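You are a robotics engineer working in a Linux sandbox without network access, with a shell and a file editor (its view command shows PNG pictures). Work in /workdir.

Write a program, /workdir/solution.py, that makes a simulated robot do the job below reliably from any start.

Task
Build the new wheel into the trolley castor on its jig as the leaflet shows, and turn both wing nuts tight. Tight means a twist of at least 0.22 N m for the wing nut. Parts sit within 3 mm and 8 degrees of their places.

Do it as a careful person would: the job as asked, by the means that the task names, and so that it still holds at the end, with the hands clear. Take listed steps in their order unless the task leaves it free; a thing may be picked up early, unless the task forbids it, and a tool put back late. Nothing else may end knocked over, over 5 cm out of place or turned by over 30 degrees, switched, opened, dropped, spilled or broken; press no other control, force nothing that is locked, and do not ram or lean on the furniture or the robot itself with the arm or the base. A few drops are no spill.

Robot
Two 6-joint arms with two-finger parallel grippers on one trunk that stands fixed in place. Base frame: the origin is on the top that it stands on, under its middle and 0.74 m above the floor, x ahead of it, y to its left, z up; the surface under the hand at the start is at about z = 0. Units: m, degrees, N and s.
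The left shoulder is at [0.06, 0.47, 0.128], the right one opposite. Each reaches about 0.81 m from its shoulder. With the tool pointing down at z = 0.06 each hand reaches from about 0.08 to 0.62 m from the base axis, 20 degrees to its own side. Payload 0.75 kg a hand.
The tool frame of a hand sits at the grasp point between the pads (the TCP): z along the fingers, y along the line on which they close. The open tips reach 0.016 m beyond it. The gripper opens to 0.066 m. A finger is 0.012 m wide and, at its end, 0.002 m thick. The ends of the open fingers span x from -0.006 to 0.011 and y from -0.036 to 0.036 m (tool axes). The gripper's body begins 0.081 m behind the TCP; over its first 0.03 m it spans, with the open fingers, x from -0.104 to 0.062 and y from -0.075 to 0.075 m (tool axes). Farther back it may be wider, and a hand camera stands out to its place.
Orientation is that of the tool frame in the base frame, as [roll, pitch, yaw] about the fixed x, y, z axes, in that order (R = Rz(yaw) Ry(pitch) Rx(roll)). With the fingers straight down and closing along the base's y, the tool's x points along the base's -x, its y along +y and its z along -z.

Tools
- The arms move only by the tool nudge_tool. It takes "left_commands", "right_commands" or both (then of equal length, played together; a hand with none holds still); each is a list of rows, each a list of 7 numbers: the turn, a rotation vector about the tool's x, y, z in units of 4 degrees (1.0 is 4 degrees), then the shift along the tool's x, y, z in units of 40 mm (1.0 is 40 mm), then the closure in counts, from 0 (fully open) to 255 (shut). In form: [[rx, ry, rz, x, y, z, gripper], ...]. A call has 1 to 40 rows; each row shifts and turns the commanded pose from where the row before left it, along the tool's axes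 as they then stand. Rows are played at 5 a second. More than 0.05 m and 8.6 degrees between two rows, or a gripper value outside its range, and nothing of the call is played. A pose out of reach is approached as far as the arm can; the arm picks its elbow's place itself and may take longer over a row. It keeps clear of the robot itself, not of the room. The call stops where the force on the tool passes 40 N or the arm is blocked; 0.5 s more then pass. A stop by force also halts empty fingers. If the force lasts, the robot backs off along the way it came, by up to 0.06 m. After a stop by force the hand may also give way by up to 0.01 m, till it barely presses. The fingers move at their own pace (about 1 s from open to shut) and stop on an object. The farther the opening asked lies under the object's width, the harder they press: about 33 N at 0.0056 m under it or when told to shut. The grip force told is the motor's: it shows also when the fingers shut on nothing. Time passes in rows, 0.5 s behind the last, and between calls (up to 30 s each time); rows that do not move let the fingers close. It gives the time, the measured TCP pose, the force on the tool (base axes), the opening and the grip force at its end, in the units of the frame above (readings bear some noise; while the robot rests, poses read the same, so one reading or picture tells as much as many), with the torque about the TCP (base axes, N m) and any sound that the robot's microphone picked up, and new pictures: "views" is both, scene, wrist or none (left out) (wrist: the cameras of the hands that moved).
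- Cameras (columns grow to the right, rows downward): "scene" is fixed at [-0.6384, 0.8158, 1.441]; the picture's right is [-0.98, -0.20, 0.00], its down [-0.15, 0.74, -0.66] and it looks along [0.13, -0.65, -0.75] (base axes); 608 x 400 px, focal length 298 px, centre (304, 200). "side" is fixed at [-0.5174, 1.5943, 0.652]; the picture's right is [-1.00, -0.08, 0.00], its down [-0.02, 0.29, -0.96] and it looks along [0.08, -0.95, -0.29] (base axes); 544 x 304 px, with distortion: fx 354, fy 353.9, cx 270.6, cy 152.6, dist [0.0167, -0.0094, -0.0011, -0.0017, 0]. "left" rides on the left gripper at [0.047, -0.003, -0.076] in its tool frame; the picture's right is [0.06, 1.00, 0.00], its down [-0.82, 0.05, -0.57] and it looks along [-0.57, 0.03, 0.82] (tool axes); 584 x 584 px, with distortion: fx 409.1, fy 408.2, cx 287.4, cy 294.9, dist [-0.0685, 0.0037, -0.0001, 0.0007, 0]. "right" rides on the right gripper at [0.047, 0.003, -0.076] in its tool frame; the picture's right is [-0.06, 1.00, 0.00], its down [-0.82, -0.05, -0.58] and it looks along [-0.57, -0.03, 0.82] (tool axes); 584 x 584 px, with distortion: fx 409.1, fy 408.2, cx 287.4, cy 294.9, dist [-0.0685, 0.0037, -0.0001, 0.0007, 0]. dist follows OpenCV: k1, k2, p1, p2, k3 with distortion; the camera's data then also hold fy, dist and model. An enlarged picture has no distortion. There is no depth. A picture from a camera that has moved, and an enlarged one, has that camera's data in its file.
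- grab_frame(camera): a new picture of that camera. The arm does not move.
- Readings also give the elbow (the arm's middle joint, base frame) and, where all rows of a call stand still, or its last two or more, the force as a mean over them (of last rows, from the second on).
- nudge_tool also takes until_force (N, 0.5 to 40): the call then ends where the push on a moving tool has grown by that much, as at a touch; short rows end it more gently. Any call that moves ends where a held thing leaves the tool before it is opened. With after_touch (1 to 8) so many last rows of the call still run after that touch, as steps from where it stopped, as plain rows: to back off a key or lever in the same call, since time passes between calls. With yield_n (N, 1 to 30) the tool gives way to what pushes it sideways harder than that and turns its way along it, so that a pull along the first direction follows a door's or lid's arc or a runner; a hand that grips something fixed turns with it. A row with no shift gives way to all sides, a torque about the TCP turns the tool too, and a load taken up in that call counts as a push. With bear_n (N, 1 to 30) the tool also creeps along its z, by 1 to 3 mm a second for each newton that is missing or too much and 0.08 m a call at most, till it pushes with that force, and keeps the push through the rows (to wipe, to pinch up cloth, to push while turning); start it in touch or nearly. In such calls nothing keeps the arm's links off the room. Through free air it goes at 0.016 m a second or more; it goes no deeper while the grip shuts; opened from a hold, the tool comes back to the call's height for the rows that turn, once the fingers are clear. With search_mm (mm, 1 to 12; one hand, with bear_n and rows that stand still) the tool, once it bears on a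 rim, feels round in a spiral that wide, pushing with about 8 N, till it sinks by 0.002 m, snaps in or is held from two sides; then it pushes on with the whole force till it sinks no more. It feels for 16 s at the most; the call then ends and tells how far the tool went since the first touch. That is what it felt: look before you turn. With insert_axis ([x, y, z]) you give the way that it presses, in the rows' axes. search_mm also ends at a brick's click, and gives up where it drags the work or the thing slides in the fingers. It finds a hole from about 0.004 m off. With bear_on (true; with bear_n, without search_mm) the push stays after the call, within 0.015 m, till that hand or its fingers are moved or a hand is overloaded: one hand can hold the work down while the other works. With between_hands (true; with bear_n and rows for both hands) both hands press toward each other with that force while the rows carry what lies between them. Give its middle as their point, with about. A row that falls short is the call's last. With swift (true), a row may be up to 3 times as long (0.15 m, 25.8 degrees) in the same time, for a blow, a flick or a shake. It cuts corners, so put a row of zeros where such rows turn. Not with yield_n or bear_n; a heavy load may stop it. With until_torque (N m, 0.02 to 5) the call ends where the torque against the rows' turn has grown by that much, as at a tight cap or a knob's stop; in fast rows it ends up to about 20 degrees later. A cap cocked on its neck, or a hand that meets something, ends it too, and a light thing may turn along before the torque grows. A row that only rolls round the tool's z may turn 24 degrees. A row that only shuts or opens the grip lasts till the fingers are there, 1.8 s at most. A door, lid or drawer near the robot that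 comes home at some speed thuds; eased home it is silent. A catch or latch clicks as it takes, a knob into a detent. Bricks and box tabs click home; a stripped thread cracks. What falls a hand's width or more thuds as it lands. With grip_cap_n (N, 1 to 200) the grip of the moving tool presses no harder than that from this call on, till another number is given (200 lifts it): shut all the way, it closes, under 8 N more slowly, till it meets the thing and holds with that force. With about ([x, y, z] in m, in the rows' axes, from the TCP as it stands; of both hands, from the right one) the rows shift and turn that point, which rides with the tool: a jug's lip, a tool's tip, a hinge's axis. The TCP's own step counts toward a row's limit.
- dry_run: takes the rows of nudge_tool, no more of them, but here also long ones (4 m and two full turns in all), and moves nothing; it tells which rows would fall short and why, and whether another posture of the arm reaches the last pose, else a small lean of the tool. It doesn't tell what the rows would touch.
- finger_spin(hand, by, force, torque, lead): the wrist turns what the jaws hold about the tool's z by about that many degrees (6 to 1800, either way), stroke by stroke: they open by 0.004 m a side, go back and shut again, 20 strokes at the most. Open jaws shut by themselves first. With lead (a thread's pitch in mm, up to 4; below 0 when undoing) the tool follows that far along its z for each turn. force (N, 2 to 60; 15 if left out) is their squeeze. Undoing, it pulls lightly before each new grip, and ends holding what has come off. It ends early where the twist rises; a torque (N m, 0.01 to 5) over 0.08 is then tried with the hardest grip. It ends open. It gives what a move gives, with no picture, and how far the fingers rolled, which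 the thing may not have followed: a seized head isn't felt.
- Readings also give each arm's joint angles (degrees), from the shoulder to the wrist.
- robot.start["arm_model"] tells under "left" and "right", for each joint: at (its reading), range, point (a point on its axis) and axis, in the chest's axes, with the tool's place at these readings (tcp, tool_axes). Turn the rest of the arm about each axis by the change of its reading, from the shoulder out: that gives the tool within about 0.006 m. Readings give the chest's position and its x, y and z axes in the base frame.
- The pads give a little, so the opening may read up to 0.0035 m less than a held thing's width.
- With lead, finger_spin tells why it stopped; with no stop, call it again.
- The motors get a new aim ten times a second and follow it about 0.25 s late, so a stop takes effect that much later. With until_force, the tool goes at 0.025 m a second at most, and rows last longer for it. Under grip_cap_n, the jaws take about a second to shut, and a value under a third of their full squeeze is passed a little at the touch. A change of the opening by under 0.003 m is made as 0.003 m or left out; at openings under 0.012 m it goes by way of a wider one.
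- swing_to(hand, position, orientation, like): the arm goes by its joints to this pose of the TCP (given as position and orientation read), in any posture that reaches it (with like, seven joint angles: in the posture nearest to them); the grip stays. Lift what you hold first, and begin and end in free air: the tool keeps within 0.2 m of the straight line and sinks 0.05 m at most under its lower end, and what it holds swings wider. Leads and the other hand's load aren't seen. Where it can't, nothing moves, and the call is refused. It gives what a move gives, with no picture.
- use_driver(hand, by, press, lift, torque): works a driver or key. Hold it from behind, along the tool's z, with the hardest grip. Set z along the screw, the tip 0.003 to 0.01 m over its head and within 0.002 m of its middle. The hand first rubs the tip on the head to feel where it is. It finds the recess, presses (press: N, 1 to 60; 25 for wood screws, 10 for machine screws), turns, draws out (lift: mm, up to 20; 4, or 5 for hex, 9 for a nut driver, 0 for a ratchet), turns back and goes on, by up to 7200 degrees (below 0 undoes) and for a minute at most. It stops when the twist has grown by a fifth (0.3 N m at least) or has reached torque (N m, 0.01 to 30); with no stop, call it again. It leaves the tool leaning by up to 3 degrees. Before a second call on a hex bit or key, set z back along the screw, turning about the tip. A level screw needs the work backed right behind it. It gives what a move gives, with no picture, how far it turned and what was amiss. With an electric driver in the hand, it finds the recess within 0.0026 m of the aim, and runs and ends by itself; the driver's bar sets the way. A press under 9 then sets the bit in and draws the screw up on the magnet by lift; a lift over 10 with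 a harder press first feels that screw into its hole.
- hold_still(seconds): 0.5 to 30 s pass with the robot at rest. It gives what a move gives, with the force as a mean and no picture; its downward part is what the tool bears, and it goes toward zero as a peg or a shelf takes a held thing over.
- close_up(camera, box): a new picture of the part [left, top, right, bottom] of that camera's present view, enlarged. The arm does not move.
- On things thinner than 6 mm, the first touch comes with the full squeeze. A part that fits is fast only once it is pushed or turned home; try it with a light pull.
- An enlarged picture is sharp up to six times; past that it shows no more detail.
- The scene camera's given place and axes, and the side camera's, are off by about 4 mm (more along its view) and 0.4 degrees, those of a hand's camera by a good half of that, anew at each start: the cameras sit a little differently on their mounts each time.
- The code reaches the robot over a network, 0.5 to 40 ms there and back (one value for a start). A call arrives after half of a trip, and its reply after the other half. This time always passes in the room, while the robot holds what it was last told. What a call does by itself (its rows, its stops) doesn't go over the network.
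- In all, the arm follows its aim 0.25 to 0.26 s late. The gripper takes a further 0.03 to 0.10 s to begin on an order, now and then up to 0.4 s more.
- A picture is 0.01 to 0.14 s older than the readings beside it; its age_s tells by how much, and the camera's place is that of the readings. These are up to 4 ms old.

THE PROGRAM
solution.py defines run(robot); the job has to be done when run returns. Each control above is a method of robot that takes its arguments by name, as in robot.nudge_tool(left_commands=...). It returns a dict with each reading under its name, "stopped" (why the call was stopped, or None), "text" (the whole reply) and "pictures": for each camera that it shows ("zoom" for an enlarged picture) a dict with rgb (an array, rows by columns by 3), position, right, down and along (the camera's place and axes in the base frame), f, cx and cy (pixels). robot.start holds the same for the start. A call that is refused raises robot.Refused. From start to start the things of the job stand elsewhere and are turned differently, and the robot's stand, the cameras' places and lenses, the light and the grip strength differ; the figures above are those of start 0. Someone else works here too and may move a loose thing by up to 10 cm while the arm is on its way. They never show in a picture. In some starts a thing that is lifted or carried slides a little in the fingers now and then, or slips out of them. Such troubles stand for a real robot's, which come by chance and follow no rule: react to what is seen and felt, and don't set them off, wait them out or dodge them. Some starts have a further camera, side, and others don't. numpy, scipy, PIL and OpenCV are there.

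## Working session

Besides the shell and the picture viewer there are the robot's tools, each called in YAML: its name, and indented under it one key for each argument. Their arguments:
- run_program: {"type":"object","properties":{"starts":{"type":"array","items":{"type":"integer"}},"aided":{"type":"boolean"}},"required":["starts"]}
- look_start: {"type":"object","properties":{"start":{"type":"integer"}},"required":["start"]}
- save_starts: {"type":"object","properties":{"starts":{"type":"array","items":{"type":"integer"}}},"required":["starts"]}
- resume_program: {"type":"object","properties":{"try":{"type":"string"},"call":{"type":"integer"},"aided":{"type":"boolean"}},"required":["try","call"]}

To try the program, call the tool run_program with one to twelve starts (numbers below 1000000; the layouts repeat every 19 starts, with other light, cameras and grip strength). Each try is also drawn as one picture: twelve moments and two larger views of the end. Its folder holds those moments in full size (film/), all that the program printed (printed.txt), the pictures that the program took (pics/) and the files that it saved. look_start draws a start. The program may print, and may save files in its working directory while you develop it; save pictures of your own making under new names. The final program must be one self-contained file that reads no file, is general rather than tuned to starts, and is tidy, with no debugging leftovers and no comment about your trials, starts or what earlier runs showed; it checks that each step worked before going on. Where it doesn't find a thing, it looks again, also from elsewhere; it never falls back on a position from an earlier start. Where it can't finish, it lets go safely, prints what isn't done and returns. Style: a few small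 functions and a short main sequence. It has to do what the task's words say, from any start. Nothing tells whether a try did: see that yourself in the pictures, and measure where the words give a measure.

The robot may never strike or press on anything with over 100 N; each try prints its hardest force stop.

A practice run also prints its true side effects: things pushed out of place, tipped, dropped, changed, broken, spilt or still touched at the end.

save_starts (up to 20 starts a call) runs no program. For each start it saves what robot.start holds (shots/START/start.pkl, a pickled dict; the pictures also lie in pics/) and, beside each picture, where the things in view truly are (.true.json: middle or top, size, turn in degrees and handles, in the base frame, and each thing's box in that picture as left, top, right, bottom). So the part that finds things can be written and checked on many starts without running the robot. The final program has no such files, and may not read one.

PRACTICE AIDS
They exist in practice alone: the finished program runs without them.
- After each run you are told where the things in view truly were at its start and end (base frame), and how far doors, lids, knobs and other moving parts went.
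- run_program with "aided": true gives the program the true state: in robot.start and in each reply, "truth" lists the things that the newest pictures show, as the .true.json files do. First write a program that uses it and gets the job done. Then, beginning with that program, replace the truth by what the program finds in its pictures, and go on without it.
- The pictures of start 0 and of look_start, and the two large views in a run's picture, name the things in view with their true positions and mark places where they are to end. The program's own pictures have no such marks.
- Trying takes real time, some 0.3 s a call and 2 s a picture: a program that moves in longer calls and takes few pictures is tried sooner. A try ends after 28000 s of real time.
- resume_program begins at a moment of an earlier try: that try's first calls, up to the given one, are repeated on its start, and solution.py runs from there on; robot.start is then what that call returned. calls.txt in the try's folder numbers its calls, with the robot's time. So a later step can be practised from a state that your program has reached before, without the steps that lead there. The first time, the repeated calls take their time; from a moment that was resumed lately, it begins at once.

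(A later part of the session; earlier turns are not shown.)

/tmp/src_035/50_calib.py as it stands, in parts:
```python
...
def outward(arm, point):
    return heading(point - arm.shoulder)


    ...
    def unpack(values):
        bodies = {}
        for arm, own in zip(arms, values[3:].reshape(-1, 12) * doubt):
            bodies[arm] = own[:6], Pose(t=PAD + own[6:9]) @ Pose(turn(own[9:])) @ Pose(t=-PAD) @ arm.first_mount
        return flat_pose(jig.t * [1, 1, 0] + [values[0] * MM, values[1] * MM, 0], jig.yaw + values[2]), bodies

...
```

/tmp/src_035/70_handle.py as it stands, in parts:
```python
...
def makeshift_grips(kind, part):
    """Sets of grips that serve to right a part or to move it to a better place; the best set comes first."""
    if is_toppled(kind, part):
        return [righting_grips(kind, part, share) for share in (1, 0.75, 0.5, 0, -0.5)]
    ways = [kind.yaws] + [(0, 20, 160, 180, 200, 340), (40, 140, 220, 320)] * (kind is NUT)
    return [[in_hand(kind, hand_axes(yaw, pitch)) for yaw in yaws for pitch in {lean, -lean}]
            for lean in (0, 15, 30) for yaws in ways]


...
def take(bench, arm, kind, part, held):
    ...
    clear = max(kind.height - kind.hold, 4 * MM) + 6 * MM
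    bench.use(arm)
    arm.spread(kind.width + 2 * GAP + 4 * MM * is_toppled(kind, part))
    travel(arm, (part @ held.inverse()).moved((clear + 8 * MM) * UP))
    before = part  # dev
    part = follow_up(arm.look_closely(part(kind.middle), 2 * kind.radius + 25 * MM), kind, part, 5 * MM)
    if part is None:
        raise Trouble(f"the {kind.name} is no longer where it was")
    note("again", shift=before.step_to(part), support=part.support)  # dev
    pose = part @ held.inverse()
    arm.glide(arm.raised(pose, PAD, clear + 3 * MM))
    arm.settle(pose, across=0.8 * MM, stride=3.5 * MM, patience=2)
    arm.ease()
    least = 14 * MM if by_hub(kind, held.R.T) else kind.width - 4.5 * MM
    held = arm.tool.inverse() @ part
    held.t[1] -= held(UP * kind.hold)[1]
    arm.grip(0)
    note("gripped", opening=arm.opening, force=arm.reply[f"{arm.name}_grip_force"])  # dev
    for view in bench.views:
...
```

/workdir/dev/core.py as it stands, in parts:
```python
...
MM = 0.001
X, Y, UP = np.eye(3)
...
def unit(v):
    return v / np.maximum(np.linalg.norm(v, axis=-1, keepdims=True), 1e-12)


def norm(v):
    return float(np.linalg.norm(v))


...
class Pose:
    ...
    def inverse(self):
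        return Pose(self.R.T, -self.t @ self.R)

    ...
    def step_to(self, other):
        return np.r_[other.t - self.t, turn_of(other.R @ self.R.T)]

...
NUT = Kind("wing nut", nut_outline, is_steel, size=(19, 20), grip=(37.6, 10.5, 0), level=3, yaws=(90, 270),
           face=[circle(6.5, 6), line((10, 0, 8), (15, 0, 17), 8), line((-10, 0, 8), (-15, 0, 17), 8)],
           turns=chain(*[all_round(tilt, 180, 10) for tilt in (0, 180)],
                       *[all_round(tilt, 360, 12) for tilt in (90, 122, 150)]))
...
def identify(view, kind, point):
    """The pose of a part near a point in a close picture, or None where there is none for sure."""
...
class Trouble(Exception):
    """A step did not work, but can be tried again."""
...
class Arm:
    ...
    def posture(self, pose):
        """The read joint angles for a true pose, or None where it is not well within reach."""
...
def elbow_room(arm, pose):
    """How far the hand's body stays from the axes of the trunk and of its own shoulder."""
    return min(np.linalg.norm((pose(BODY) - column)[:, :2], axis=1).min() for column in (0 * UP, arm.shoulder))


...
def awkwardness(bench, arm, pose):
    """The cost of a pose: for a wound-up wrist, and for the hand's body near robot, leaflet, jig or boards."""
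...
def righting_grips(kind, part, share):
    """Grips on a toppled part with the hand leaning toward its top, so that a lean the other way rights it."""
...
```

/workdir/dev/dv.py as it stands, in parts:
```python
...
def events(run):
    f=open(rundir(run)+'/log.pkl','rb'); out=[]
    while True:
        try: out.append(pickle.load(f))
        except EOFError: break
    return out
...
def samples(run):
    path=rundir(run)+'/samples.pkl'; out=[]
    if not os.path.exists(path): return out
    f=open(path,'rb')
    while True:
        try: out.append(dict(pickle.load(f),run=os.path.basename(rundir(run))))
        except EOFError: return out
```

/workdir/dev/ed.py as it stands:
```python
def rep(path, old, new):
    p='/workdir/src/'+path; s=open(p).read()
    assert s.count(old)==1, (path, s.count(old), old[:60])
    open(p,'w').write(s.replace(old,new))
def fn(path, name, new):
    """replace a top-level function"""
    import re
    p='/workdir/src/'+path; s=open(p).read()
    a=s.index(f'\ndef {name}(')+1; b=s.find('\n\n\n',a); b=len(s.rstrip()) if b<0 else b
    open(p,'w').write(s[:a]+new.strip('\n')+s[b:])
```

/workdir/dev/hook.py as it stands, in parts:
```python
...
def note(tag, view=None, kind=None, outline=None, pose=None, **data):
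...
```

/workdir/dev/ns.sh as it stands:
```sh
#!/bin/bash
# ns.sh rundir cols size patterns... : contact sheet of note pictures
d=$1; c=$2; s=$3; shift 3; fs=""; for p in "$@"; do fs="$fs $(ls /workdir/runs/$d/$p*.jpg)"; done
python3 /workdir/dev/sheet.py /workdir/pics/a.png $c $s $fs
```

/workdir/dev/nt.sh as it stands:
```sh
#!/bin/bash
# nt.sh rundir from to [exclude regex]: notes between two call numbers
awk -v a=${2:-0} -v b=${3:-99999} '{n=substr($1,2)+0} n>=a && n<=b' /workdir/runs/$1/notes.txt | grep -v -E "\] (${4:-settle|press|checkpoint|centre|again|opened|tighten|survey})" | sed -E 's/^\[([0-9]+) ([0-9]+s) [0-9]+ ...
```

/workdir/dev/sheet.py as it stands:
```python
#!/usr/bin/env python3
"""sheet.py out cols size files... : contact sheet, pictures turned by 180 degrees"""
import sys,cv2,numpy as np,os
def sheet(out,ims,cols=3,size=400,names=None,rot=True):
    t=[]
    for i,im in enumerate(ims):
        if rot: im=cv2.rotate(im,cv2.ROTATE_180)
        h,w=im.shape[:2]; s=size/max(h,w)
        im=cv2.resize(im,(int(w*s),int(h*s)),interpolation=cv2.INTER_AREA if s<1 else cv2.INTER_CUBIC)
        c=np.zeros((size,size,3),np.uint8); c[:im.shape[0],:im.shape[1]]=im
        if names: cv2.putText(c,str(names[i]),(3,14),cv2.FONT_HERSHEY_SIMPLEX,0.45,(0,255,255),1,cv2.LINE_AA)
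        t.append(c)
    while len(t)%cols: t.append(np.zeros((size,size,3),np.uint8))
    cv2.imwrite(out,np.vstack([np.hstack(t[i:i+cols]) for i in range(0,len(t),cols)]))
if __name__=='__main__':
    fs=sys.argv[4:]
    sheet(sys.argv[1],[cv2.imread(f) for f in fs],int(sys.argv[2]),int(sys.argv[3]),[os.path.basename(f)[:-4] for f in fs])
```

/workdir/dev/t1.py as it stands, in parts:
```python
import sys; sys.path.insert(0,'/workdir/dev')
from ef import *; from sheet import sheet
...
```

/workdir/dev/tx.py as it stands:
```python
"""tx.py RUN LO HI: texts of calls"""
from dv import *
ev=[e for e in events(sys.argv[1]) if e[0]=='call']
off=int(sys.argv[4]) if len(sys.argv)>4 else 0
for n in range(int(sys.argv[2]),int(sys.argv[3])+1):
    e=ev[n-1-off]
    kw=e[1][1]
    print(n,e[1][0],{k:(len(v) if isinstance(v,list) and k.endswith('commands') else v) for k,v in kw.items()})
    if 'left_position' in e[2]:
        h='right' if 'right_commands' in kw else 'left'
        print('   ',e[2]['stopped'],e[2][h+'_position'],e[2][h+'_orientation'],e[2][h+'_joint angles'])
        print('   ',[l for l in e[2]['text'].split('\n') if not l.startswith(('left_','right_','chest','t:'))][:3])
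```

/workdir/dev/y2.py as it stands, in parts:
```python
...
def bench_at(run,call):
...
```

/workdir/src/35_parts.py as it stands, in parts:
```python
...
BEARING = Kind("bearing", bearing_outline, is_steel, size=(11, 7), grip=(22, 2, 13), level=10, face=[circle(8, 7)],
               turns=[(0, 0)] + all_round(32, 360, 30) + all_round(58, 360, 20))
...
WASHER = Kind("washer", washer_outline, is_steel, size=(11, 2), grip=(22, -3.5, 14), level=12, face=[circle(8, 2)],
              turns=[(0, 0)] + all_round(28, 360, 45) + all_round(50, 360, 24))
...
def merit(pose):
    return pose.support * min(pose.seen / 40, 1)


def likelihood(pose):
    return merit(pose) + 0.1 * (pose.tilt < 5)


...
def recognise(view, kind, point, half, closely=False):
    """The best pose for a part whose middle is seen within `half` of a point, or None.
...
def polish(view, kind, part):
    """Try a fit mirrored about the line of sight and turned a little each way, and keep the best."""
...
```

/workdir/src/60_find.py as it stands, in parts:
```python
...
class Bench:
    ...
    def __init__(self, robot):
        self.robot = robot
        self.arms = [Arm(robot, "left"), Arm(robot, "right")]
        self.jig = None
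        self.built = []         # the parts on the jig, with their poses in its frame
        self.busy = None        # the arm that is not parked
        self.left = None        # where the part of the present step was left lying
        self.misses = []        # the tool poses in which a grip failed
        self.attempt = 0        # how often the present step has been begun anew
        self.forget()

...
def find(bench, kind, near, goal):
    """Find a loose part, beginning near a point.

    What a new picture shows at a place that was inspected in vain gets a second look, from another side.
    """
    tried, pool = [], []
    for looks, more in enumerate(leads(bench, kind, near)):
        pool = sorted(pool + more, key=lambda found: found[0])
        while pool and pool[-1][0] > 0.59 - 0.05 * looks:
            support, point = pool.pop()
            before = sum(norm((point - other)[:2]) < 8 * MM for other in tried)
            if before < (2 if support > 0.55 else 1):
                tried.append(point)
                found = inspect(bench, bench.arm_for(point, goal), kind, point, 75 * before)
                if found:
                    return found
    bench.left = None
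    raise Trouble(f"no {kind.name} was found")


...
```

View /workdir/pics/a.png

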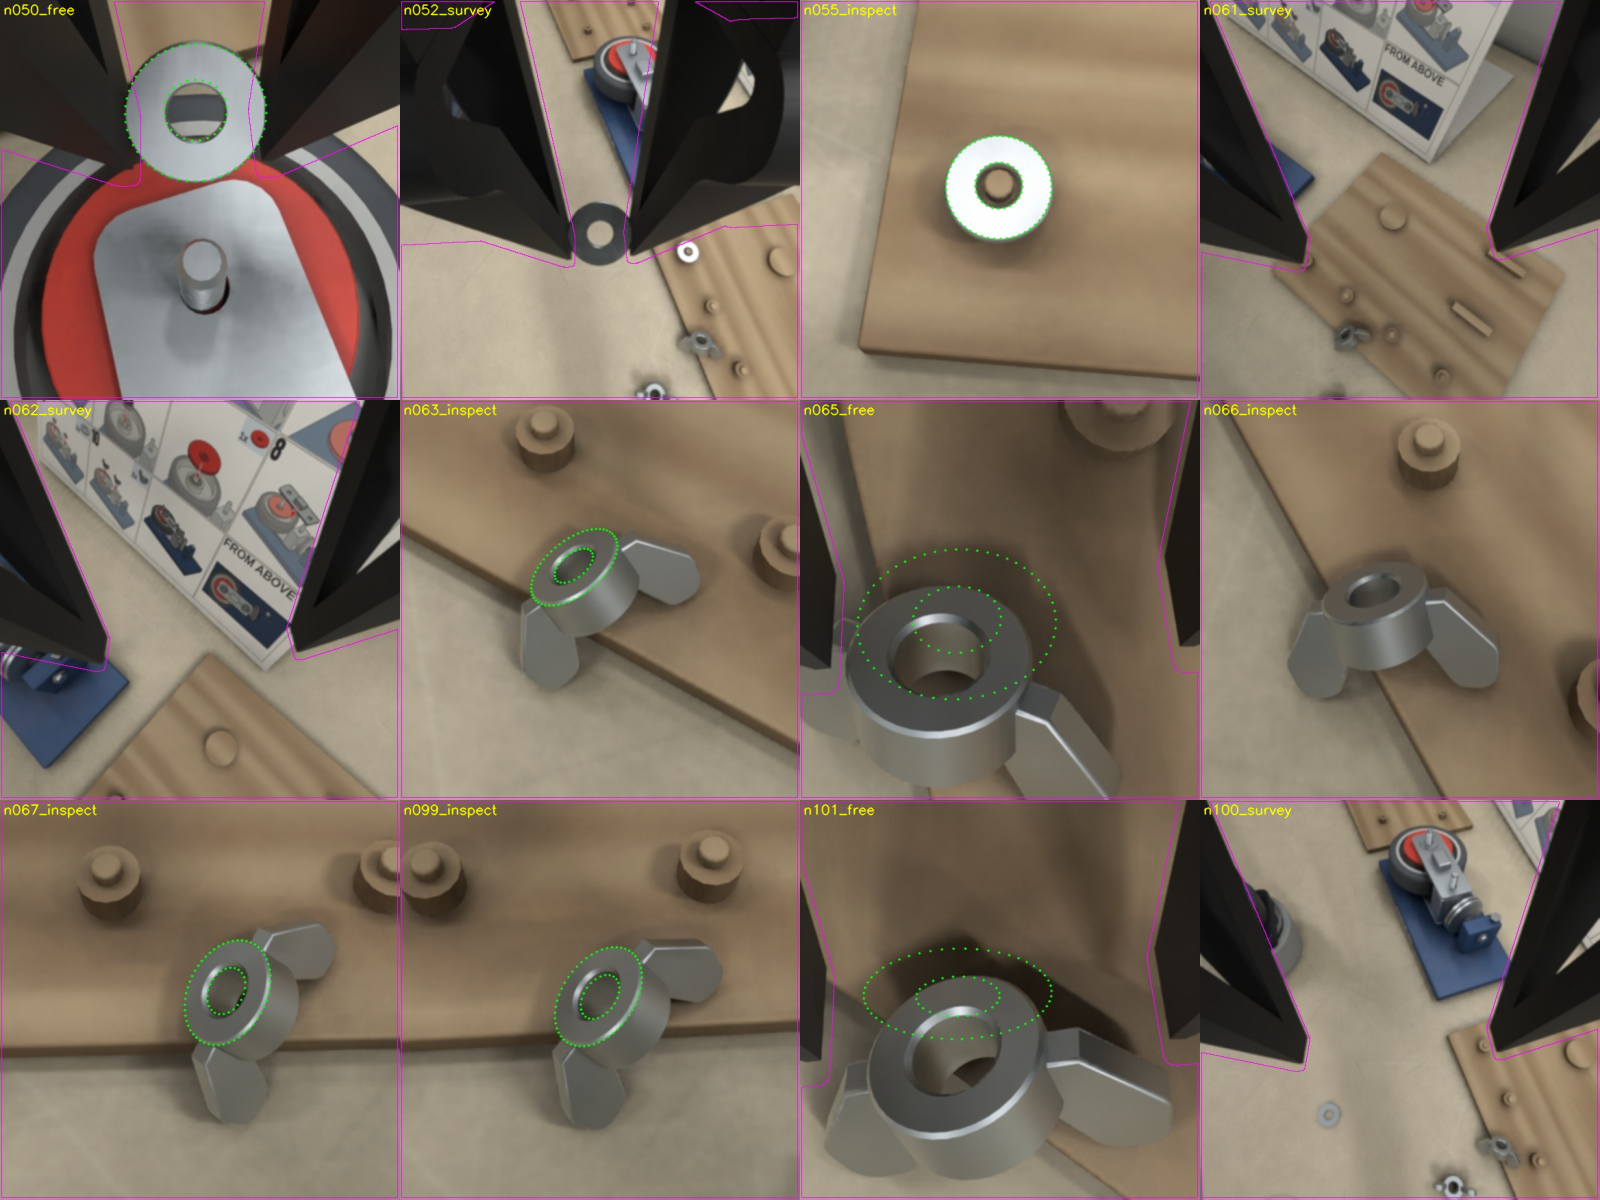

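```bash
cd /workdir; cat src/35_parts.py; cat dev/y2.py dev/y9.py
```

```text
# ---------------------------------------------------------------- the parts
# Each part's own frame stands in the middle of its foot, with z up its bore.

WING = np.array([(8.8, 2.1), (11.7, 2.1), (18.8, 12.3), (17.4, 17.6), (15.6, 18.9), (12.3, 18.9), (10.3, 17.6),
                 (6.5, 9.8)])
HOLES = 35.0        # from the side plate's lug to either hole; its x points to the stud's hole


def tube(eye, radius, height, rings):
    """A round body: the rings on the face that is seen, its wall's flanks, and its other end."""
    flip = eye[2] < height / 2
    side, rise = norm(eye[:2]), (-eye[2] if flip else eye[2] - height)
    span = 2 * np.degrees(np.arccos(min(radius / side, 1)))
    wall = height * (side - radius) / norm(eye)
    if rise > side / 8:
        edges = [circle(ring, height) for ring in rings]
    else:
        edges = [circle(radius - 0.4, height, facing=eye, span=span)]
    if wall > 2.5:
        edges.append(circle(radius - 0.3, 0.2, facing=eye, span=span))
        edges.append(flanks(radius, 0.8, height - 0.8, eye, count=int(wall / 1.3)))
    edges = np.vstack(edges)
    if flip:
        edges[:, 2] = height - edges[:, 2]
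    return edges


def guard_outline(eye):
    return np.vstack([circle(28.9, 4.8), circle(8.2, 6.0), circle(4.2, 5.7)])


def bearing_outline(eye):
    return tube(eye, 10.95, 7.0, (9.52, 6.22))


def spacer_outline(eye):
    return tube(eye, 6.95, 12.0, (6.41, 4.95))


def washer_outline(eye):
    return tube(eye, 11.0, 2.0, (10.6, 4.72))


def wheel_outline(eye):
    return np.vstack([circle(ring, 26.0) for ring in (38.83, 35.19, 15.65, 12.3)])


def plate_outline(eye):
    edges = [line((-44, y, 3), (44, y, 3)) for y in (-18.1, 18.1)]
    edges += [line((x, -10, 3), (x, 10, 3)) for x in (-53, 47.8)]
    edges += [circle(4.45, 3.0, x) for x in (-HOLES, HOLES)] + [slab(rectangle(-11.3, 11.3, 7.8), 11.6, 11.6, eye)]
    return np.vstack(edges)


def inside_nut(points):
    x, y, z = np.moveaxis(points, -1, 0)
    inside = (np.abs(y) < 1.7) & (np.abs(x) > 6.5)
    for a, b in zip(WING[:-1], WING[1:]):
        inside &= (b[0] - a[0]) * (z - a[1]) - (b[1] - a[1]) * (np.abs(x) - a[0]) > 0.3 * norm(b - a)
    return inside | (np.hypot(x, y) < 8.3) & (np.hypot(x, y) > 5.2) & (np.abs(z - 4.5) < 4.1)


def nut_outline(eye):
    edges = [tube(eye, 8.9, 9.0, (8.57, 4.93))]
    for a, b in zip(WING[:-1], WING[1:]):
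        for side in (-1, 1):
            wall_seen = (b[1] - a[1]) * (side * eye[0] - a[0]) - (b[0] - a[0]) * (eye[2] - a[1]) > 0
            for y in (-1.9, 1.9):
                if wall_seen or y * (eye[1] - y) > 0:
                    edges.append(line((side * a[0], y, a[1]), (side * b[0], y, b[1]), max(1, round(norm(b - a) / 1.6))))
    edges = np.vstack(edges)
    rays = edges[:, None, :3] + np.arange(1, 25, 1.2)[:, None] * unit(eye - edges[:, None, :3])
    return edges[~inside_nut(rays).any(1)]


def is_steel(view):
    return (view.warmth < -0.09) & (view.warmth > -0.42) | (view.rgb.min(2) > 235)


def is_red(view):
    return (view.warmth > 0.3) & (view.green < -0.15)


def is_brass(view):
    return (view.warmth > 0.28) & (view.green > 0.1)


class Kind:
    """What is known of one kind of part (mm)."""

    def __init__(self, name, outline, colour, size, grip, face, level, turns=((0, 0),), yaws=range(0, 360, 15)):
        self.name, self.outline, self.colour = name, outline, colour
        self.radius, self.height = np.array(size) * MM
        self.middle = UP * self.height / 2
        self.grain = min(self.radius, 14 * MM + self.radius / 5) / 22     # the step of a search for it
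        # The fingers' opening on it, the height of their ends over its foot, and their opening to press it down.
        self.width, self.hold, self.rim = np.array(grip) * MM
        self.yaws = yaws                # the ways in which the hand can stand to it
        self.face = np.vstack(face)[:, :3] * MM     # points of its surface that show its colour
        self.level = level * MM         # about how high its foot lies in store
        self.turns = [about(UP, yaw) @ about(X, tilt) for yaw, tilt in turns]     # the ways in which it can lie

    def hull(self, pose):
        """Points round the whole of the part."""
        if self.outline is plate_outline:
            return pose(np.array([(x, y, z) for x in (-53, 48) for y in (-18, 18) for z in (0, 6)]) * MM)
        return pose(np.vstack([circle(self.radius / MM, z, count=16)[:, :3] for z in (0, self.height / MM)]) * MM)


def all_round(tilt, period, step):
    return [(yaw, tilt) for yaw in range(0, period, step)]


GUARD = Kind("thread guard", guard_outline, is_red, size=(29, 6), grip=(58, 0.5, 13), level=10, face=[circle(20, 5)])
BEARING = Kind("bearing", bearing_outline, is_steel, size=(11, 7), grip=(22, 2, 13), level=10, face=[circle(8, 7)],
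               turns=[(0, 0)] + all_round(32, 360, 30) + all_round(58, 360, 20))
SPACER = Kind("brass spacer", spacer_outline, is_brass, size=(7, 12), grip=(14, 4, 10.5), level=4,
              face=[circle(6, z) for z in (2, 6, 10)], turns=[(0, 0)] + all_round(90, 180, 12))
WHEEL = Kind("wheel", wheel_outline, is_steel, size=(48, 26), grip=(31.4, 19, 26), level=10, face=[circle(37, 25)])
PLATE = Kind("side plate", plate_outline, is_steel, size=(53, 12), grip=(16, 5, 8), level=14, yaws=(0, 180),
             face=[line((-45, y, 3), (45, y, 3)) for y in (-13, 13)], turns=all_round(0, 360, 5))
WASHER = Kind("washer", washer_outline, is_steel, size=(11, 2), grip=(22, -3.5, 14), level=12, face=[circle(8, 2)],
              turns=[(0, 0)] + all_round(28, 360, 45) + all_round(50, 360, 24))
NUT = Kind("wing nut", nut_outline, is_steel, size=(19, 20), grip=(37.6, 10.5, 0), level=3, yaws=(90, 270),
           face=[circle(6.5, 6), line((10, 0, 8), (15, 0, 17), 8), line((-10, 0, 8), (-15, 0, 17), 8)],
           turns=chain(*[all_round(tilt, 180, 10) for tilt in (0, 180)],
                       *[all_round(tilt, 360, 12) for tilt in (90, 122, 150)]))


def refine(view, kind, pose, start=1.0, doubt=(10, 10, 10, 6, 6, 10)):
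    """Fit a part's pose closely."""
    pixel = 1 / (MM * view.scale(pose.t))
    size = start * kind.radius / MM / 12
    return fit([view], kind.outline, pose, [max(size * k, 2 * pixel, 0.25) for k in (1.5, 1, 0.6, 0.35, 0.2)], doubt)


def has_colour(view, kind, pose):
    face = pose(kind.face)
    face = face[view.shows(face)]
    if len(face) < 5:
        return False
    share = view.sample(kind.colour(view).astype(np.float32), view.pixels(face)[:, None]).mean()
    return share > (0.25 if kind is NUT else 0.6)


def home_in(view, kind, pose, half):
    """The best fit of a part that lies about as in a pose, but up to `half` aside and a little nearer or farther."""
    sight = pose(kind.middle) - view.camera.t
    poses = [pose.moved(share * sight) for share in np.linspace(-0.075, 0.075, 7)]
    step = max(kind.grain / 2, 0.8 / view.scale(pose.t))
    starts = match(view, kind.outline, poses, half, step)[:3]
    return max((refine(view, kind, start, 0.5) for start in starts), key=merit)


def merit(pose):
    return pose.support * min(pose.seen / 40, 1)


def likelihood(pose):
    return merit(pose) + 0.1 * (pose.tilt < 5)


def promise(kind, pose):
    """How much a fit from afar promises. The outline of a leaning ring fits much else."""
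    return pose.support * (pose.seen > 20) * ({WASHER: 0.53, BEARING: 0.7}.get(kind, 1) if pose.tilt > 20 else 1)


def recognise(view, kind, point, half, closely=False):
    """The best pose for a part whose middle is seen within `half` of a point, or None.

    Steel that leans may mirror the table, so from close by a good outline counts without the colour.
    """
    poses = [Pose(R, point - R @ kind.middle) for R in kind.turns]
    ranked = match(view, kind.outline, poses, half, max(kind.grain, 0.8 / view.scale(point)))
    upright = next(pose for pose in ranked if pose.tilt < 1)
    ranked = [pose for pose in ranked[:4] if pose.score > 0.75 * ranked[0].score]
    fits = [refine(view, kind, pose) for pose in ranked + [upright] * (upright not in ranked)]
    if closely:
        fits += [home_in(view, kind, pose, 3 * MM) for pose in ranked] + [home_in(view, kind, poses[0], half)]
    fits = [pose for pose in fits if has_colour(view, kind, pose) or closely and pose.tilt > 20 and merit(pose) > 0.75]
    return max(fits, key=likelihood if closely else lambda pose: promise(kind, pose), default=None)


def polish(view, kind, part):
    """Try a fit mirrored about the line of sight and turned a little each way, and keep the best."""
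    for degrees in (14, 7):
        turns = [about(axis, degrees) for axis in (X, -X, Y, -Y, UP, -UP)] + [about(unit(part.t - view.camera.t), 180)]
        poses = [Pose(R @ part.R, part(kind.middle) - R @ part.R @ kind.middle) for R in turns]
        part = max([part] + [home_in(view, kind, pose, 3 * MM) for pose in poses], key=likelihood)
    return part


def identify(view, kind, point):
    """The pose of a part near a point in a close picture, or None where there is none for sure."""
    part = recognise(view, kind, point, 18 * MM, closely=True)
    if part and likelihood(part) < (0.8 if kind is NUT else 0.9):
        again = recognise(view, kind, part(kind.middle), 8 * MM, closely=True)
        part = polish(view, kind, max(part, again or part, key=likelihood))
    note("identify", kind=kind, pose=part)  # dev
    if part and merit(part) > (0.62 if kind is NUT else 0.68) and part(kind.middle)[2] > -6 * MM:
        return part
    return None


def disc(radius):
    return cv2.getStructuringElement(cv2.MORPH_ELLIPSE, (2 * radius + 1,) * 2)


def blobs(view, kind, jig):
    """Places on the table with a patch of the part's colour and size that does not belong to something broader."""
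    step = 2 * MM
    grid = plan_grid(np.r_[view.camera.t[:2], kind.level + kind.height / 2], 0.36, step)
    pixels = view.pixels(grid)
    images = view.free, kind.colour(view), view.warmth
    free, colour, warmth = (view.sample(image.astype(np.float32), pixels) for image in images)
    near = (view.camera.t[2] > np.linalg.norm((grid - view.camera.t)[..., :2], axis=2)) & (grid[..., 0] < 0.51)
    width = min(kind.radius, 0.008 + kind.radius / 2) / step
    inner, outer = (cv2.GaussianBlur(colour * free, (0, 0), k * width) for k in (0.6, 1.6))
    score = inner - outer
    peaks = (score == cv2.dilate(score, disc(3))) & (score > 0.1) & near
    if kind.colour is is_steel and kind.radius < 0.02:
        blue = (warmth < -0.3) & np.any(np.abs(jig.inverse()(grid)) > [0.115, 0.055, 1], axis=2)
        cool, seen = (cv2.filter2D(image * free, -1, disc(8)) for image in (np.maximum(colour, blue), 1))
        peaks &= cv2.dilate(np.uint8(cool > np.maximum(0.85 * seen, 150)), disc(12)) == 0
    return [grid[tuple(at)] for at in sorted(np.argwhere(peaks), key=lambda at: -score[tuple(at)])[:14]]


"""offline: state of a run at a call -> bench"""
from rp import *
def bench_at(run,call):
    ev=events(run); calls=[e for e in ev if e[0]=='call']
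    ck=max(int(os.path.basename(p)[6:-4]) for p in glob.glob(rundir(run)+'/state_*.pkl') if int(os.path.basename(p)[6:-4])<=call)
    st=pickle.load(open(rundir(run)+f'/state_{ck}.pkl','rb'))
    class R: start=full(st['start'])
    b=Bench(R); b.jig=Pose(*st['jig']); b.built=[(KINDS[n],Pose(R_,t)) for n,R_,t in st['built']]
    now=[e[2] for e in calls[:call] if 'left_position' in e[2]][-1]
    for arm,a in zip(b.arms,st['arms']):
        arm.offsets,arm.lag,arm.closure,arm.neutral,arm.mount=a['offsets'],a['lag'],a['closure'],a['neutral'],Pose(*a['mount']); arm.read(now)
    R.grab_frame=staticmethod(lambda camera: full(calls[call-1][2]))
    return b,calls
if __name__=='__main__':
    b,calls=bench_at('23:6',900)
    for n,e in enumerate(calls):
        if n>895 and e[1][0]=='grab_frame' and n<1100:
            b,_=bench_at('23:6',n+1); arm=[a for a in b.arms if a.name==e[1][1]['camera']][0]
            p=sight_jig(arm,b.jig,b.built); print(n+1,arm.name,arm.tool.t.round(2),p and ((p.t*1e3).round(1),round(p.yaw,1),round(p.support,2),p.seen),round(b.jig.yaw,1))
    for run,call in (('23:9',600),('23:10',730)):
        b,_=bench_at(run,call); done=0
        for s in samples(run):
            if s['tag']=='inspect' and s['kind']=='wing nut' and done<2:
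                v=unpack(s['view']); part=recognise(v,NUT,s['point'],18*MM,closely=True)
                print(run,s['note'],part and (round(merit(part),2),round(part.tilt)),end=' ')
                if part and merit(part)>0.62 and part.tilt>45:
                    done+=1; held,ready=choose_grip(b,b.arms[1],v,NUT,part,STUD); pose=part@held.inverse()
                    print('lean',180-pose.tilt,'inhand',180-held.tilt,np.degrees(b.arms[1].posture(pose)).round(),end='')
                print()
"""y9.py kind RUNS: identify() on logged inspect pictures against the truth"""
from rp import *
from multiprocessing import Pool
cv2.setNumThreads(1)
def one(run):
    out=[]; ev=[e for e in events(run) if e[0]=='call']
    import re
    at={int(m[2]):int(m[1]) for m in re.finditer(r'^\[(\d+) .*? inspect .*? n(\d+)',open(rundir(run)+'/notes.txt').read(),re.M)}
    ss=[s for s in samples(run) if s['tag']=='inspect' and s['kind']==sys.argv[1]]
    for s in ss[:14]:
        v=unpack(s['view']); k=KINDS[s['kind']]; part=identify(v,k,s['point'])
        ts=[t for t in ev[at[s['note']]-1][2].get('truth') or [] if k.name.split()[-1] in t['name'] and norm((t['centre']-s['point'])[:2])<0.025]
        out.append((f"{ts[0]['tilt']:.0f},{ts[0]['centre'][2]*1e3:.0f}" if ts else '-')+'>'+(f"{part.tilt:.0f},{part(k.middle)[2]*1e3:.0f}m{100*merit(part):.0f}" if part else '-'))
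    return run,out
if __name__=='__main__':
    for r,o in Pool(2).map(one,sys.argv[2:]): print(r,*o)
```

```bash
cd /workdir; cat runs/035_start105/printed.txt; grep -n "=====" runs/035_start105/notes.txt | tail -4; cat src/75_nut.py
```

```text
Trying again: the brass spacer is no longer where it was
Trying again: the wing nut is out of reach
Trying again: the wing nut is out of reach
Trying again: the wing nut is out of reach
The castor is built and both wing nuts are tight.
449:[602 789s 1774] ===== washer 
480:[636 824s 1875] ===== washer 
512:[671 867s 2019] ===== wing nut 
628:[805 1055s 2745] ===== wing nut 
# ---------------------------------------------------------------- turning the wing nuts

WRENCH = 22 * MM        # with this opening the fingers stand between the wings and push them round
CLEAR = 47 * MM         # with this one they pass outside the wings
WINGS = 80.5            # the height of the finger ends at the last turns
PITCH = 1.25 * MM
TIGHT = 0.7             # N m as read: well over what is asked, for friction shows in the reading


def roll(arm, angle, pace, **options):
    """Turn the wrist to an angle, by `pace` degrees a row. Tells whether nothing stopped it."""
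    degrees = angle - arm.wrist
    count = int(abs(degrees) / pace) + 1
    for first in range(0, count, 40):
        arm.send([[0, 0, degrees / count / 4, 0, 0, 0, arm.closure]] * min(count - first, 40), **options)
        if arm.reply["stopped"]:
            return False
    return True


def centre(arm, hub, tolerance):
    """Stand the open hand upright round the nut."""
    ends = FINGER_END * UP
    for _ in range(4):
        miss = hub - arm.tool(ends)
        note("centre", miss=miss)  # dev
        if norm(miss[:2]) < tolerance and abs(miss[2]) < 1.3 * tolerance:
            return
        R = align(arm.tool.axis, -UP) @ arm.tool.R
        pose = Pose(R, hub - R @ ends)
        if miss[2] > -MM or norm(miss) > 8 * MM:
            arm.glide(arm.raised(pose, ends, 6 * MM), 8 * MM)
        arm.settle(pose, ends, across=MM, stride=2 * MM)


def wind_back(arm, hub, angle):
    """Take the open fingers round the wings to a wrist angle. Where they catch on something, centre them anew."""
    arm.grip(CLEAR)
    for tolerance in (3, 1.2, 1.2, 1.2):
        centre(arm, hub, tolerance * MM)
        if roll(arm, angle, 20, until_torque=0.12):
            return centre(arm, hub, 2.3 * MM)
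        roll(arm, min(arm.wrist + 25, 165), 13)
    raise Trouble("the fingers do not pass round the wing nut")


def tighten(arm):
    """Go on turning in small steps while the twist rises. Tells whether the nut came tight."""
    twists = [0]
    while arm.wrist < 165 and (len(twists) < 8 or max(twists[-3:]) > 0.12):
        degrees = 2 if twists[-1] < TIGHT - 0.2 else 1
        arm.send([[0, 0, degrees / 4, 0, 0, 0, arm.closure], [0] * 6 + [arm.closure]])
        twists.append(arm.torque[2])
        note("tighten", wrist=arm.wrist, torque=arm.torque, force=arm.force)  # dev
        if twists[-1] > TIGHT:
            return True
    return False


def screw_down(bench, arm, x, seat):
    """Turn a wing nut on a pin, stroke by stroke, till it is tight. Tells whether there is one."""
    tight = False
    for _ in range(10):
        nut = on_pin(bench, arm, NUT, x, seat) or on_pin(bench, arm, NUT, x, seat)
        if nut is None:
            return False
        high = nut.t[2] - seat * MM
        if tight and high < 3.5 * MM:
            return True
        hub = np.r_[nut.t[:2], WINGS * MM + np.clip(high - 3 * PITCH, 0, 3.5 * MM)]
        centre(arm, hub, 1.5 * MM)
        gap = arm.wrist + heading(arm.tool.R.T @ nut.R[:, 0])
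        for stroke in range(4):
            pace = 2 if arm.wrist > 160 or tight else 20 if high - stroke * PITCH / 2 > 2.5 * MM else 6
            wind_back(arm, hub, wrap(gap + 78, 180) - 78)
            arm.grip(WRENCH)
            tight = not roll(arm, 90, pace, until_torque=0.1) and tighten(arm)
            gap = arm.wrist - 42
            note("stroke", wrist=arm.wrist, torque=arm.torque, force=arm.force, miss=hub - arm.tool(FINGER_END * UP))  # dev
            roll(arm, arm.wrist - 25, 13)
            if tight:
                break
    raise Stuck("a wing nut does not come tight")
```

```bash
cd /workdir; dev/nt.sh 035_start105 805 1000 "settle|press|checkpoint|centre|again|opened|tighten|stroke" | head -60
```

```text
805 tip n090 shift=[-0.53,-0.56,-0.0] at=[301.2,-80.9,82.0] tilt=0.0 sup=1.00/37
805 placed nut n091 high=0.96 at=[301.3,-81.1,68.0] tilt=0.8 sup=0.81/114
805 ===== nut 
808 jig shift=[0.22,0.17,-0.47,-0.32,0.27,0.16] at=[241.5,-83.7,-0.5] tilt=0.4 sup=1.00/110
810 survey n092 spot=[140.0,-260.0,0.0]
814 identify nut at=[186.3,-353.5,14.4] tilt=120.7 sup=0.86/136
814 inspect nut n093 at=[186.3,-353.5,14.4] tilt=120.7 sup=0.86/136
864 TROUBLE why=the nut is out of reach at=[176.67,-354.1,77.99]
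867 jig shift=[0.19,0.32,-0.37,-0.23,0.09,0.11] at=[241.5,-83.6,-0.4] tilt=0.2 sup=1.00/108
871 identify nut at=[186.4,-353.3,14.0] tilt=120.8 sup=0.83/131
871 inspect nut n094 at=[186.4,-353.3,14.0] tilt=120.8 sup=0.83/131
921 TROUBLE why=the nut is out of reach at=[177.22,-354.44,81.9]
924 jig shift=[0.26,0.46,-0.46,-0.2,0.04,0.17] at=[241.6,-83.4,-0.5] tilt=0.2 sup=1.00/106
928 identify nut at=[186.6,-353.4,14.1] tilt=120.7 sup=0.85/134
928 inspect nut n095 at=[186.6,-353.4,14.1] tilt=120.7 sup=0.85/134
978 TROUBLE why=the nut is out of reach at=[177.11,-353.57,81.74]
981 jig shift=[0.09,0.28,-0.51,-0.19,0.08,0.1] at=[241.4,-83.6,-0.5] tilt=0.2 sup=1.00/106
985 identify nut at=[186.4,-353.6,14.4] tilt=120.7 sup=0.85/134
985 inspect nut n096 at=[186.4,-353.6,14.4] tilt=120.7 sup=0.85/134
994 hindrance mm=0
994 grip arm=right ready=False lean=144.24
997 survey n097 spot=[120.0,-180.0,0.0]
997 spot at=[100.0,-208.0,0.0] room=78.3
1000 free nut n098 at=[187.3,-353.3,13.5] tilt=120.7 sup=0.78/124
```

```bash
cd /workdir; python3 dev/tx.py 35:105 814 822 | cut -c1-330; python3 dev/tx.py 35:105 985 995 | cut -c1-250; dev/nt.sh 035_start105 1000 1200 "settle|press|checkpoint|centre|again|opened|tighten|stroke" | head -50; dev/ns.sh 035_start105 4 400 n092 n093 n098 n099
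```

```text
814 close_up {'camera': 'right', 'box': [152, 39, 410, 297]}
815 dry_run {'right_commands': 6}
816 dry_run {'right_commands': 6}
817 dry_run {'right_commands': 6}
818 dry_run {'right_commands': 6}
819 dry_run {'right_commands': 6}
820 dry_run {'right_commands': 6}
821 dry_run {'right_commands': 6}
822 dry_run {'right_commands': 6}
985 close_up {'camera': 'right', 'box': [153, 42, 407, 296]}
986 dry_run {'right_commands': 6}
987 dry_run {'right_commands': 6}
988 dry_run {'right_commands': 6}
989 dry_run {'right_commands': 6}
990 dry_run {'right_commands': 6}
991 dry_run {'right_commands': 6}
992 dry_run {'right_commands': 6}
993 dry_run {'right_commands': 6}
994 dry_run {'right_commands': 6}
995 nudge_tool {'right_commands': 3, 'views': 'none'}
    None [0.1674, -0.3567, 0.1303] [177.5, -1.1, -126.5] [43.6, -36.3, 0.0, 140.8, 2.3, 77.0, -10.5]
    ["right joints allow a turn about the tool's z of: [180.0, -160.0]"]
1000 free nut n098 at=[187.3,-353.3,13.5] tilt=120.7 sup=0.78/124
1009 gripped opening=36.5 force=33.2
1028 identify nut at=[106.1,-208.6,13.9] tilt=120.8 sup=0.88/138
1028 inspect nut n099 at=[106.1,-208.6,13.9] tilt=120.8 sup=0.88/138
1028 hindrance mm=0
1028 grip arm=right ready=False lean=82.8
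1031 survey n100 spot=[120.0,-180.0,0.0]
1031 spot at=[100.0,-208.0,0.0] room=78.3
1034 free nut n101 at=[107.7,-208.7,11.1] tilt=117.4 sup=0.68/109
1041 gripped opening=36.5 force=32.6
1062 identify nut at=[97.4,-205.1,1.0] tilt=0.9 sup=0.89/113
1062 inspect nut n102 at=[97.4,-205.1,1.0] tilt=0.9 sup=0.89/113
1062 hindrance mm=0
1062 grip arm=right ready=True lean=0.0
1066 free nut n103 at=[97.5,-204.8,0.9] tilt=0.0 sup=0.84/109
1073 gripped opening=36.5 force=33.2
1078 free nut n104 at=[243.1,-60.8,95.3] tilt=0.1 sup=0.74/98
1078 held shift=[0.12,0.22,-0.67,0.0,0.01,0.04] support=0.74
1078 tip n105 shift=[-0.15,0.42,-0.0] at=[231.2,-84.0,82.0] tilt=0.0 sup=0.89/33
1094 tip n106 shift=[0.54,-0.54,0.0] at=[231.7,-84.5,82.0] tilt=0.0 sup=0.78/29
1094 placed nut n107 high=6.93 at=[231.7,-84.3,74.9] tilt=1.5 sup=0.87/129
1126 tip n108 shift=[-0.16,0.02,0.0] at=[231.6,-84.5,82.0] tilt=0.0 sup=0.92/34
1126 placed nut n109 high=4.58 at=[231.2,-84.4,72.6] tilt=2.2 sup=0.91/128
1157 tip n110 shift=[-0.0,-0.05,-0.0] at=[231.6,-84.6,82.0] tilt=0.0 sup=0.97/36
1157 placed nut n111 high=1.97 at=[231.3,-84.5,70.0] tilt=1.9 sup=0.93/130
1184 STOPPED why=stopped in row 16 (right hand): the torque grew by the amount asked; the commanded pose is now the measured one
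```

View /workdir/pics/a.png

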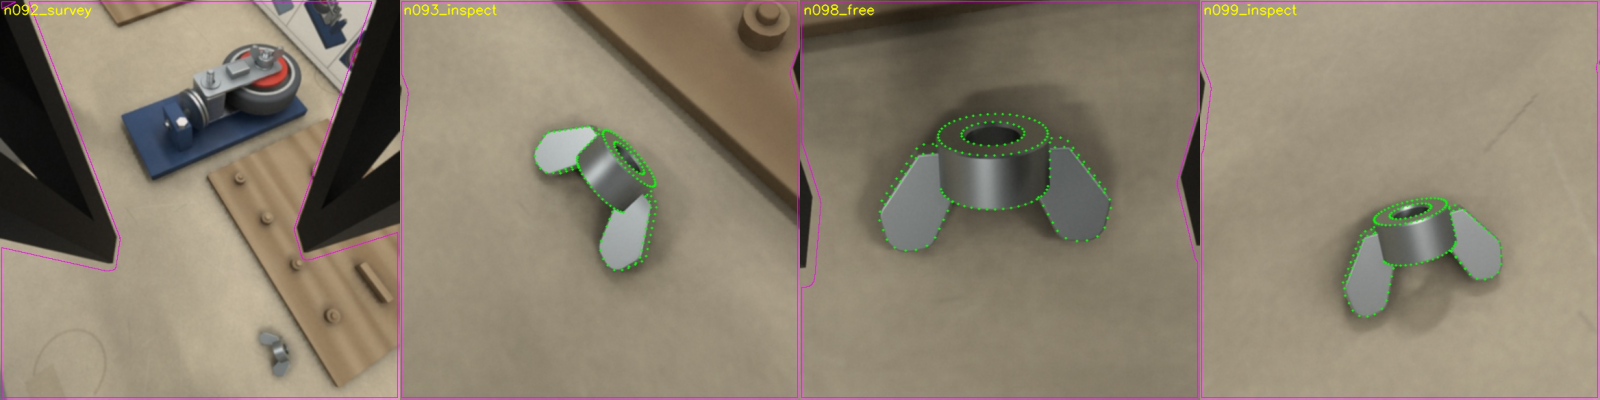

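```bash
cd /workdir/dev; cat > /tmp/q1.py <<'EOF'
import sys; sys.path.insert(0,'/workdir/dev')
from y2 import *
ev=[e for e in events('35:105') if e[0]=='call']
for n in list(range(815,825))+[993,994]:
    print(n, ev[n-1][2]['text'][:300].replace('\n',' '))
b,_=bench_at('35:105',814)
s=[s for s in samples('35:105') if s['tag']=='inspect' and s['note']==93][0]
v=unpack(s['view']); part=identify(v,NUT,s['point']); arm=b.arms[1]
print('outward',outward(arm,part.t))
for share in (1,.75,.5,0,-.25,-.5,-.75,-1):
    for g in righting_grips(NUT,part,share):
        p=part@g.inverse(); print(share, round(p.yaw), round(180-p.tilt), round(awkwardness(b,arm,p),2), round(elbow_room(arm,p),3), arm.posture(p) is not None and np.degrees(arm.posture(p)).round())
EOF
python3 /tmp/q1.py; cat ../src/50_calib.py | sed -n 1,90p
```

```text
815 right hand would fall short: row 6 (row 6: the arm would meet the robot's body; short by 0.088 m and 1.0 degrees; no clear posture reaches the last pose from here)
816 right hand would fall short: row 6 (row 6: the arm would meet the robot's body; short by 0.098 m and 1.0 degrees; no clear posture reaches the last pose from here)
817 right hand would fall short: row 6 (row 6: the arm would meet the robot's body; short by 0.077 m and 2.0 degrees; no clear posture reaches the last pose from here)
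818 right hand would fall short: row 6 (row 6: the arm would meet the robot's body; short by 0.074 m and 2.0 degrees; no clear posture reaches the last pose from here)
819 right hand would fall short: row 6 (row 6: the arm would meet the robot's body; short by 0.077 m and 1.0 degrees; no clear posture reaches the last pose from here)
820 right hand would fall short: row 6 (row 6: the arm would meet the robot's body; short by 0.078 m and 1.0 degrees; no clear posture reaches the last pose from here)
821 right hand would fall short: row 6 (row 6: the arm would meet the robot's body; short by 0.068 m and 0.0 degrees; no clear posture reaches the last pose from here; it does with the tool turned by [-30.0, 3.0, 1.0] degrees about the base axes)
822 right hand would fall short: row 6 (row 6: the arm would meet the robot's body; short by 0.07 m and 0.0 degrees; no clear posture reaches the last pose from here; it does with the tool turned by [-19.0, 23.0, 0.0] degrees about the base axes)
823 right hand would fall short: row 6 (row 6: the arm would meet the robot's body; short by 0.008 m and 0.0 degrees; no clear posture reaches the last pose from here; it does with the tool turned by [-13.0, 1.0, 6.0] degrees about the base axes)
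824 right hand would fall short: row 6 (row 6: the arm would meet the robot's body; short by 0.046 m and 0.0 degrees; no clear posture reaches the last pose from here; it does with the tool turned by [-14.0, 1.0, 5.0] degrees about the base axes)
993 right hand would fall short: row 6 (row 6: the arm would meet the robot's body; short by 0.07 m and 0.0 degrees; no clear posture reaches the last pose from here; it does with the tool turned by [-19.0, 23.0, 0.0] degrees about the base axes)
994 every row is in reach
outward 42.63747460105449
1 -2 38 2.83 0.058 [ 97. -16. 166. -48.  53. -42.]
1 179 47 12.01 0.055 [105.  -8. 166. -52.  59. 153.]
0.75 -2 29 2.47 0.064 [ 83. -23. 165. -39.  48. -63.]
0.75 178 35 3.26 0.062 [ 91. -20. 166. -46.  52. 130.]
0.5 -2 19 2.04 0.073 [ 69. -26. 162. -26.  44. -87.]
0.5 178 24 2.27 0.072 [ 74. -26. 163. -32.  45. 102.]
0 -3 1 1.0 0.096 [  46.  -21.  155.    1.   48. -130.]
0 177 1 0.11 0.101 [ 45. -20. 155.   1.  48.  49.]
-0.25 -3 10 0.95 0.105 [  38.  -15.  151.    9.   54. -143.]
-0.25 177 12 0.06 0.118 [ 35. -13. 149.  10.  55.  33.]
-0.5 -3 19 1.08 0.112 [  32.   -9.  147.   14.   60. -152.]
-0.5 177 24 0.05 0.136 [ 29.  -4. 144.  15.  63.  24.]
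-0.75 -3 29 1.17 0.124 [  27.   -1.  142.   17.   67. -158.]
-0.75 176 35 0.04 0.151 [ 24.   5. 139.  18.  71.  18.]
-1 -4 38 1.24 0.139 [  24.    6.  138.   19.   73. -163.]
-1 176 47 inf 0.159 [ 21.  14. 133.  20.  79.  14.]
# ---------------------------------------------------------------- getting one's bearings

SAFE = 0.135        # the height of the tool on its ways


def hand_axes(yaw, pitch=0.0, roll=0.0):
    """Fingers down, with the camera looking toward `yaw`; a positive pitch makes it look steeper."""
    return about(UP, yaw) @ about(Y, pitch) @ about(X, roll) @ DOWN


def viewpoint(arm, point, distance, axes, slant=23.0):
    """The tool's pose from which its camera sees a point at a distance, `slant` off the fingers' line."""
    return Pose(axes, point - axes @ (arm.mount.t + distance * about(Y, -slant)[:, 2]))


def outward(arm, point):
    return heading(point - arm.shoulder)


def lifted(arm, pose, height):
    """The pose at a height or above it, drawn in toward the shoulder as far as that takes."""
    inward = unit((arm.shoulder - pose.t) * [1, 1, 0])
    for step in range(0, 60, 4):
        above = pose.moved(UP * max(height - pose.t[2], 0) + inward * step * MM)
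        if arm.posture(above) is not None:
            break
    return above


def go(arm, pose, pace=30 * MM):
    if not arm.glide(pose, pace):
        raise Trouble(f"the {arm.name} arm was {arm.reply['stopped']}")


def rise(arm, height, pace=30 * MM):
    """Lift the hand straight up. After pressing, the first move may only take the load off."""
    here = arm.tool
    for _ in range(3):
        if arm.tool.t[2] < height - 7 * MM:
            go(arm, lifted(arm, here, height), pace)


def stand_off(arm):
    """Take the hand away from trunk and shoulder without turning the wrist."""
    place = np.array([0.2, arm.side * 0.2, max(arm.tool.t[2], SAFE)])
    go(arm, Pose(about(UP, outward(arm, place) - outward(arm, arm.tool.t)) @ arm.tool.R, place))


def travel(arm, pose):
    """Go to a pose over the top of everything, and round the robot where that is in the way."""
    way = arm.tool.step_to(pose)
    if norm(way[:2]) > 12 * MM or norm(way[3:]) > 0.2:
        rise(arm, SAFE)
        try:
            go(arm, lifted(arm, pose, SAFE))
        except InTheWay:
            stand_off(arm)
            go(arm, lifted(arm, pose, SAFE))
        if pose.t[2] >= SAFE:
            return
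    go(arm, pose)


def park(arm):
    place = np.array([0.22, arm.side * 0.40, 0.19])
    travel(arm, Pose(hand_axes(0, 10), place))


def hide_built(view, jig, built):
    for kind, pose in built:
        view.hide(kind.hull(jig @ pose), 2 * MM)


def sight_jig(arm, guess=None, built=()):
    """The jig's pose as this arm's camera sees it now, or None. Without a guess, its ends must differ clearly."""
    def fitted(pose):
        view.free = free.copy()
        hide_built(view, pose, built)
        return fit_jig(view, pose)

    view = arm.look()
    free, rough = view.free, jig_guess(view)
    guesses = [flat_pose(rough.t, rough.yaw + yaw) for yaw in (0, 180)] if rough else []
    if guess:
        guesses = [guess] + [pose for pose in guesses if abs(wrap(pose.yaw - guess.yaw)) < 90]
    best, *others = sorted(map(fitted, guesses), key=lambda pose: -pose.seen) or [None]
    sound = best and best.seen > (60 if built else 90) and best.support > 0.72 and best.tilt < 20
    return best if sound and (guess or best.seen > 1.15 * others[0].seen) else None
```

```bash
cd /workdir/dev; cat > /tmp/e1.py <<'EOF'
import sys; sys.path.insert(0,'/workdir/dev')
from ed import *
rep('70_handle.py','for share in (1, 0.75, 0.5, 0, -0.5)]','for share in (1, 0.75, 0.5, 0, -0.5, -0.75, -1)]')
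rep('70_handle.py','''    note("again", shift=before.step_to(part), support=part.support)  # dev
''','''    note("again", shift=before.step_to(part), support=part.support)  # dev
    bench.tried = []
''')
rep('60_find.py','''        self.misses = [] ''','''        self.tried = []         # the places that were inspected since a part was last found for sure
        self.misses = [] ''')
rep('60_find.py','''    tried, pool = [], []
''','''    pool = []
''')
rep('60_find.py','for other in tried)','for other in bench.tried)')
rep('60_find.py','                tried.append(point)','                bench.tried.append(point)')
rep('60_find.py','''    bench.left = None
    raise Trouble(f"no {kind.name} was found")''','''    bench.left, bench.tried = None, []
    raise Trouble(f"no {kind.name} was found")''')
fn('35_parts.py','identify','''def identify(view, kind, point):
    """The pose of a part near a point in a close picture, or None where there is none for sure."""
    part = recognise(view, kind, point, 18 * MM, closely=True)
    if part and likelihood(part) < (0.8 if kind is NUT else 0.9):
        again = recognise(view, kind, part(kind.middle), 8 * MM, closely=True)
        part = polish(view, kind, max(part, again or part, key=likelihood))
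    note("identify", kind=kind, pose=part)  # dev
    if not part or merit(part) < (0.62 if kind is NUT else 0.68) or part(kind.middle)[2] < -6 * MM:
        return None
    doubtful = kind in (WASHER, BEARING) and likelihood(part) < 1
    return None if doubtful and is_hub(view, part(kind.middle), point) else part


def is_hub(view, ring, point):
    """Whether what looks like a ring is only an end of the hub of a wing nut near a point."""
    nut, sight = identify(view, NUT, point), unit(ring - view.camera.t)
    return bool(nut) and min(norm(np.cross(sight, nut(z * MM * UP) - ring)) for z in (0, 9)) < 3 * MM
''')
EOF
python3 /tmp/e1.py; ./build.sh; sed -n '/^def identify/,/^def disc/p' ../src/35_parts.py; time python3 y9.py washer 35:104 35:93 35:94 33:81 33:82 31:69 31:70 31:71
```

```text
def identify(view, kind, point):
    """The pose of a part near a point in a close picture, or None where there is none for sure."""
    part = recognise(view, kind, point, 18 * MM, closely=True)
    if part and likelihood(part) < (0.8 if kind is NUT else 0.9):
        again = recognise(view, kind, part(kind.middle), 8 * MM, closely=True)
        part = polish(view, kind, max(part, again or part, key=likelihood))
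    note("identify", kind=kind, pose=part)  # dev
    if not part or merit(part) < (0.62 if kind is NUT else 0.68) or part(kind.middle)[2] < -6 * MM:
        return None
    doubtful = kind in (WASHER, BEARING) and likelihood(part) < 1
    return None if doubtful and is_hub(view, part(kind.middle), point) else part


def is_hub(view, ring, point):
    """Whether what looks like a ring is only an end of the hub of a wing nut near a point."""
    nut, sight = identify(view, NUT, point), unit(ring - view.camera.t)
    return bool(nut) and min(norm(np.cross(sight, nut(z * MM * UP) - ring)) for z in (0, 9)) < 3 * MM


def disc(radius):
35:104 0,17>1,18m100 0,17>0,17m100 ->- ->- ->40,-2m81 ->- ->- ->- ->- ->- ->- ->- ->- ->-
35:93 0,17>0,17m100 0,17>0,17m100
35:94 0,17>0,18m100 0,17>0,17m100
33:81 0,17>0,17m100 0,17>0,17m100
33:82 0,17>1,18m100 0,1>0,1m100 0,17>0,18m100 0,1>1,1m100
31:69
31:70 0,17>0,15m100 ->0,-1m100 0,17>0,17m100 0,15>0,14m100 0,15>0,15m100 0,15>0,15m100 0,15>0,15m100
31:71 0,17>0,18m100 0,17>0,18m100 ->- 30,72>- 30,72>- ->- ->- ->- ->- 30,72>30,76m86 0,1>0,1m96 0,1>1,1m96 0,56>0,57m99
real	0m33.321s
user	0m52.900s
sys	0m0.655s
```

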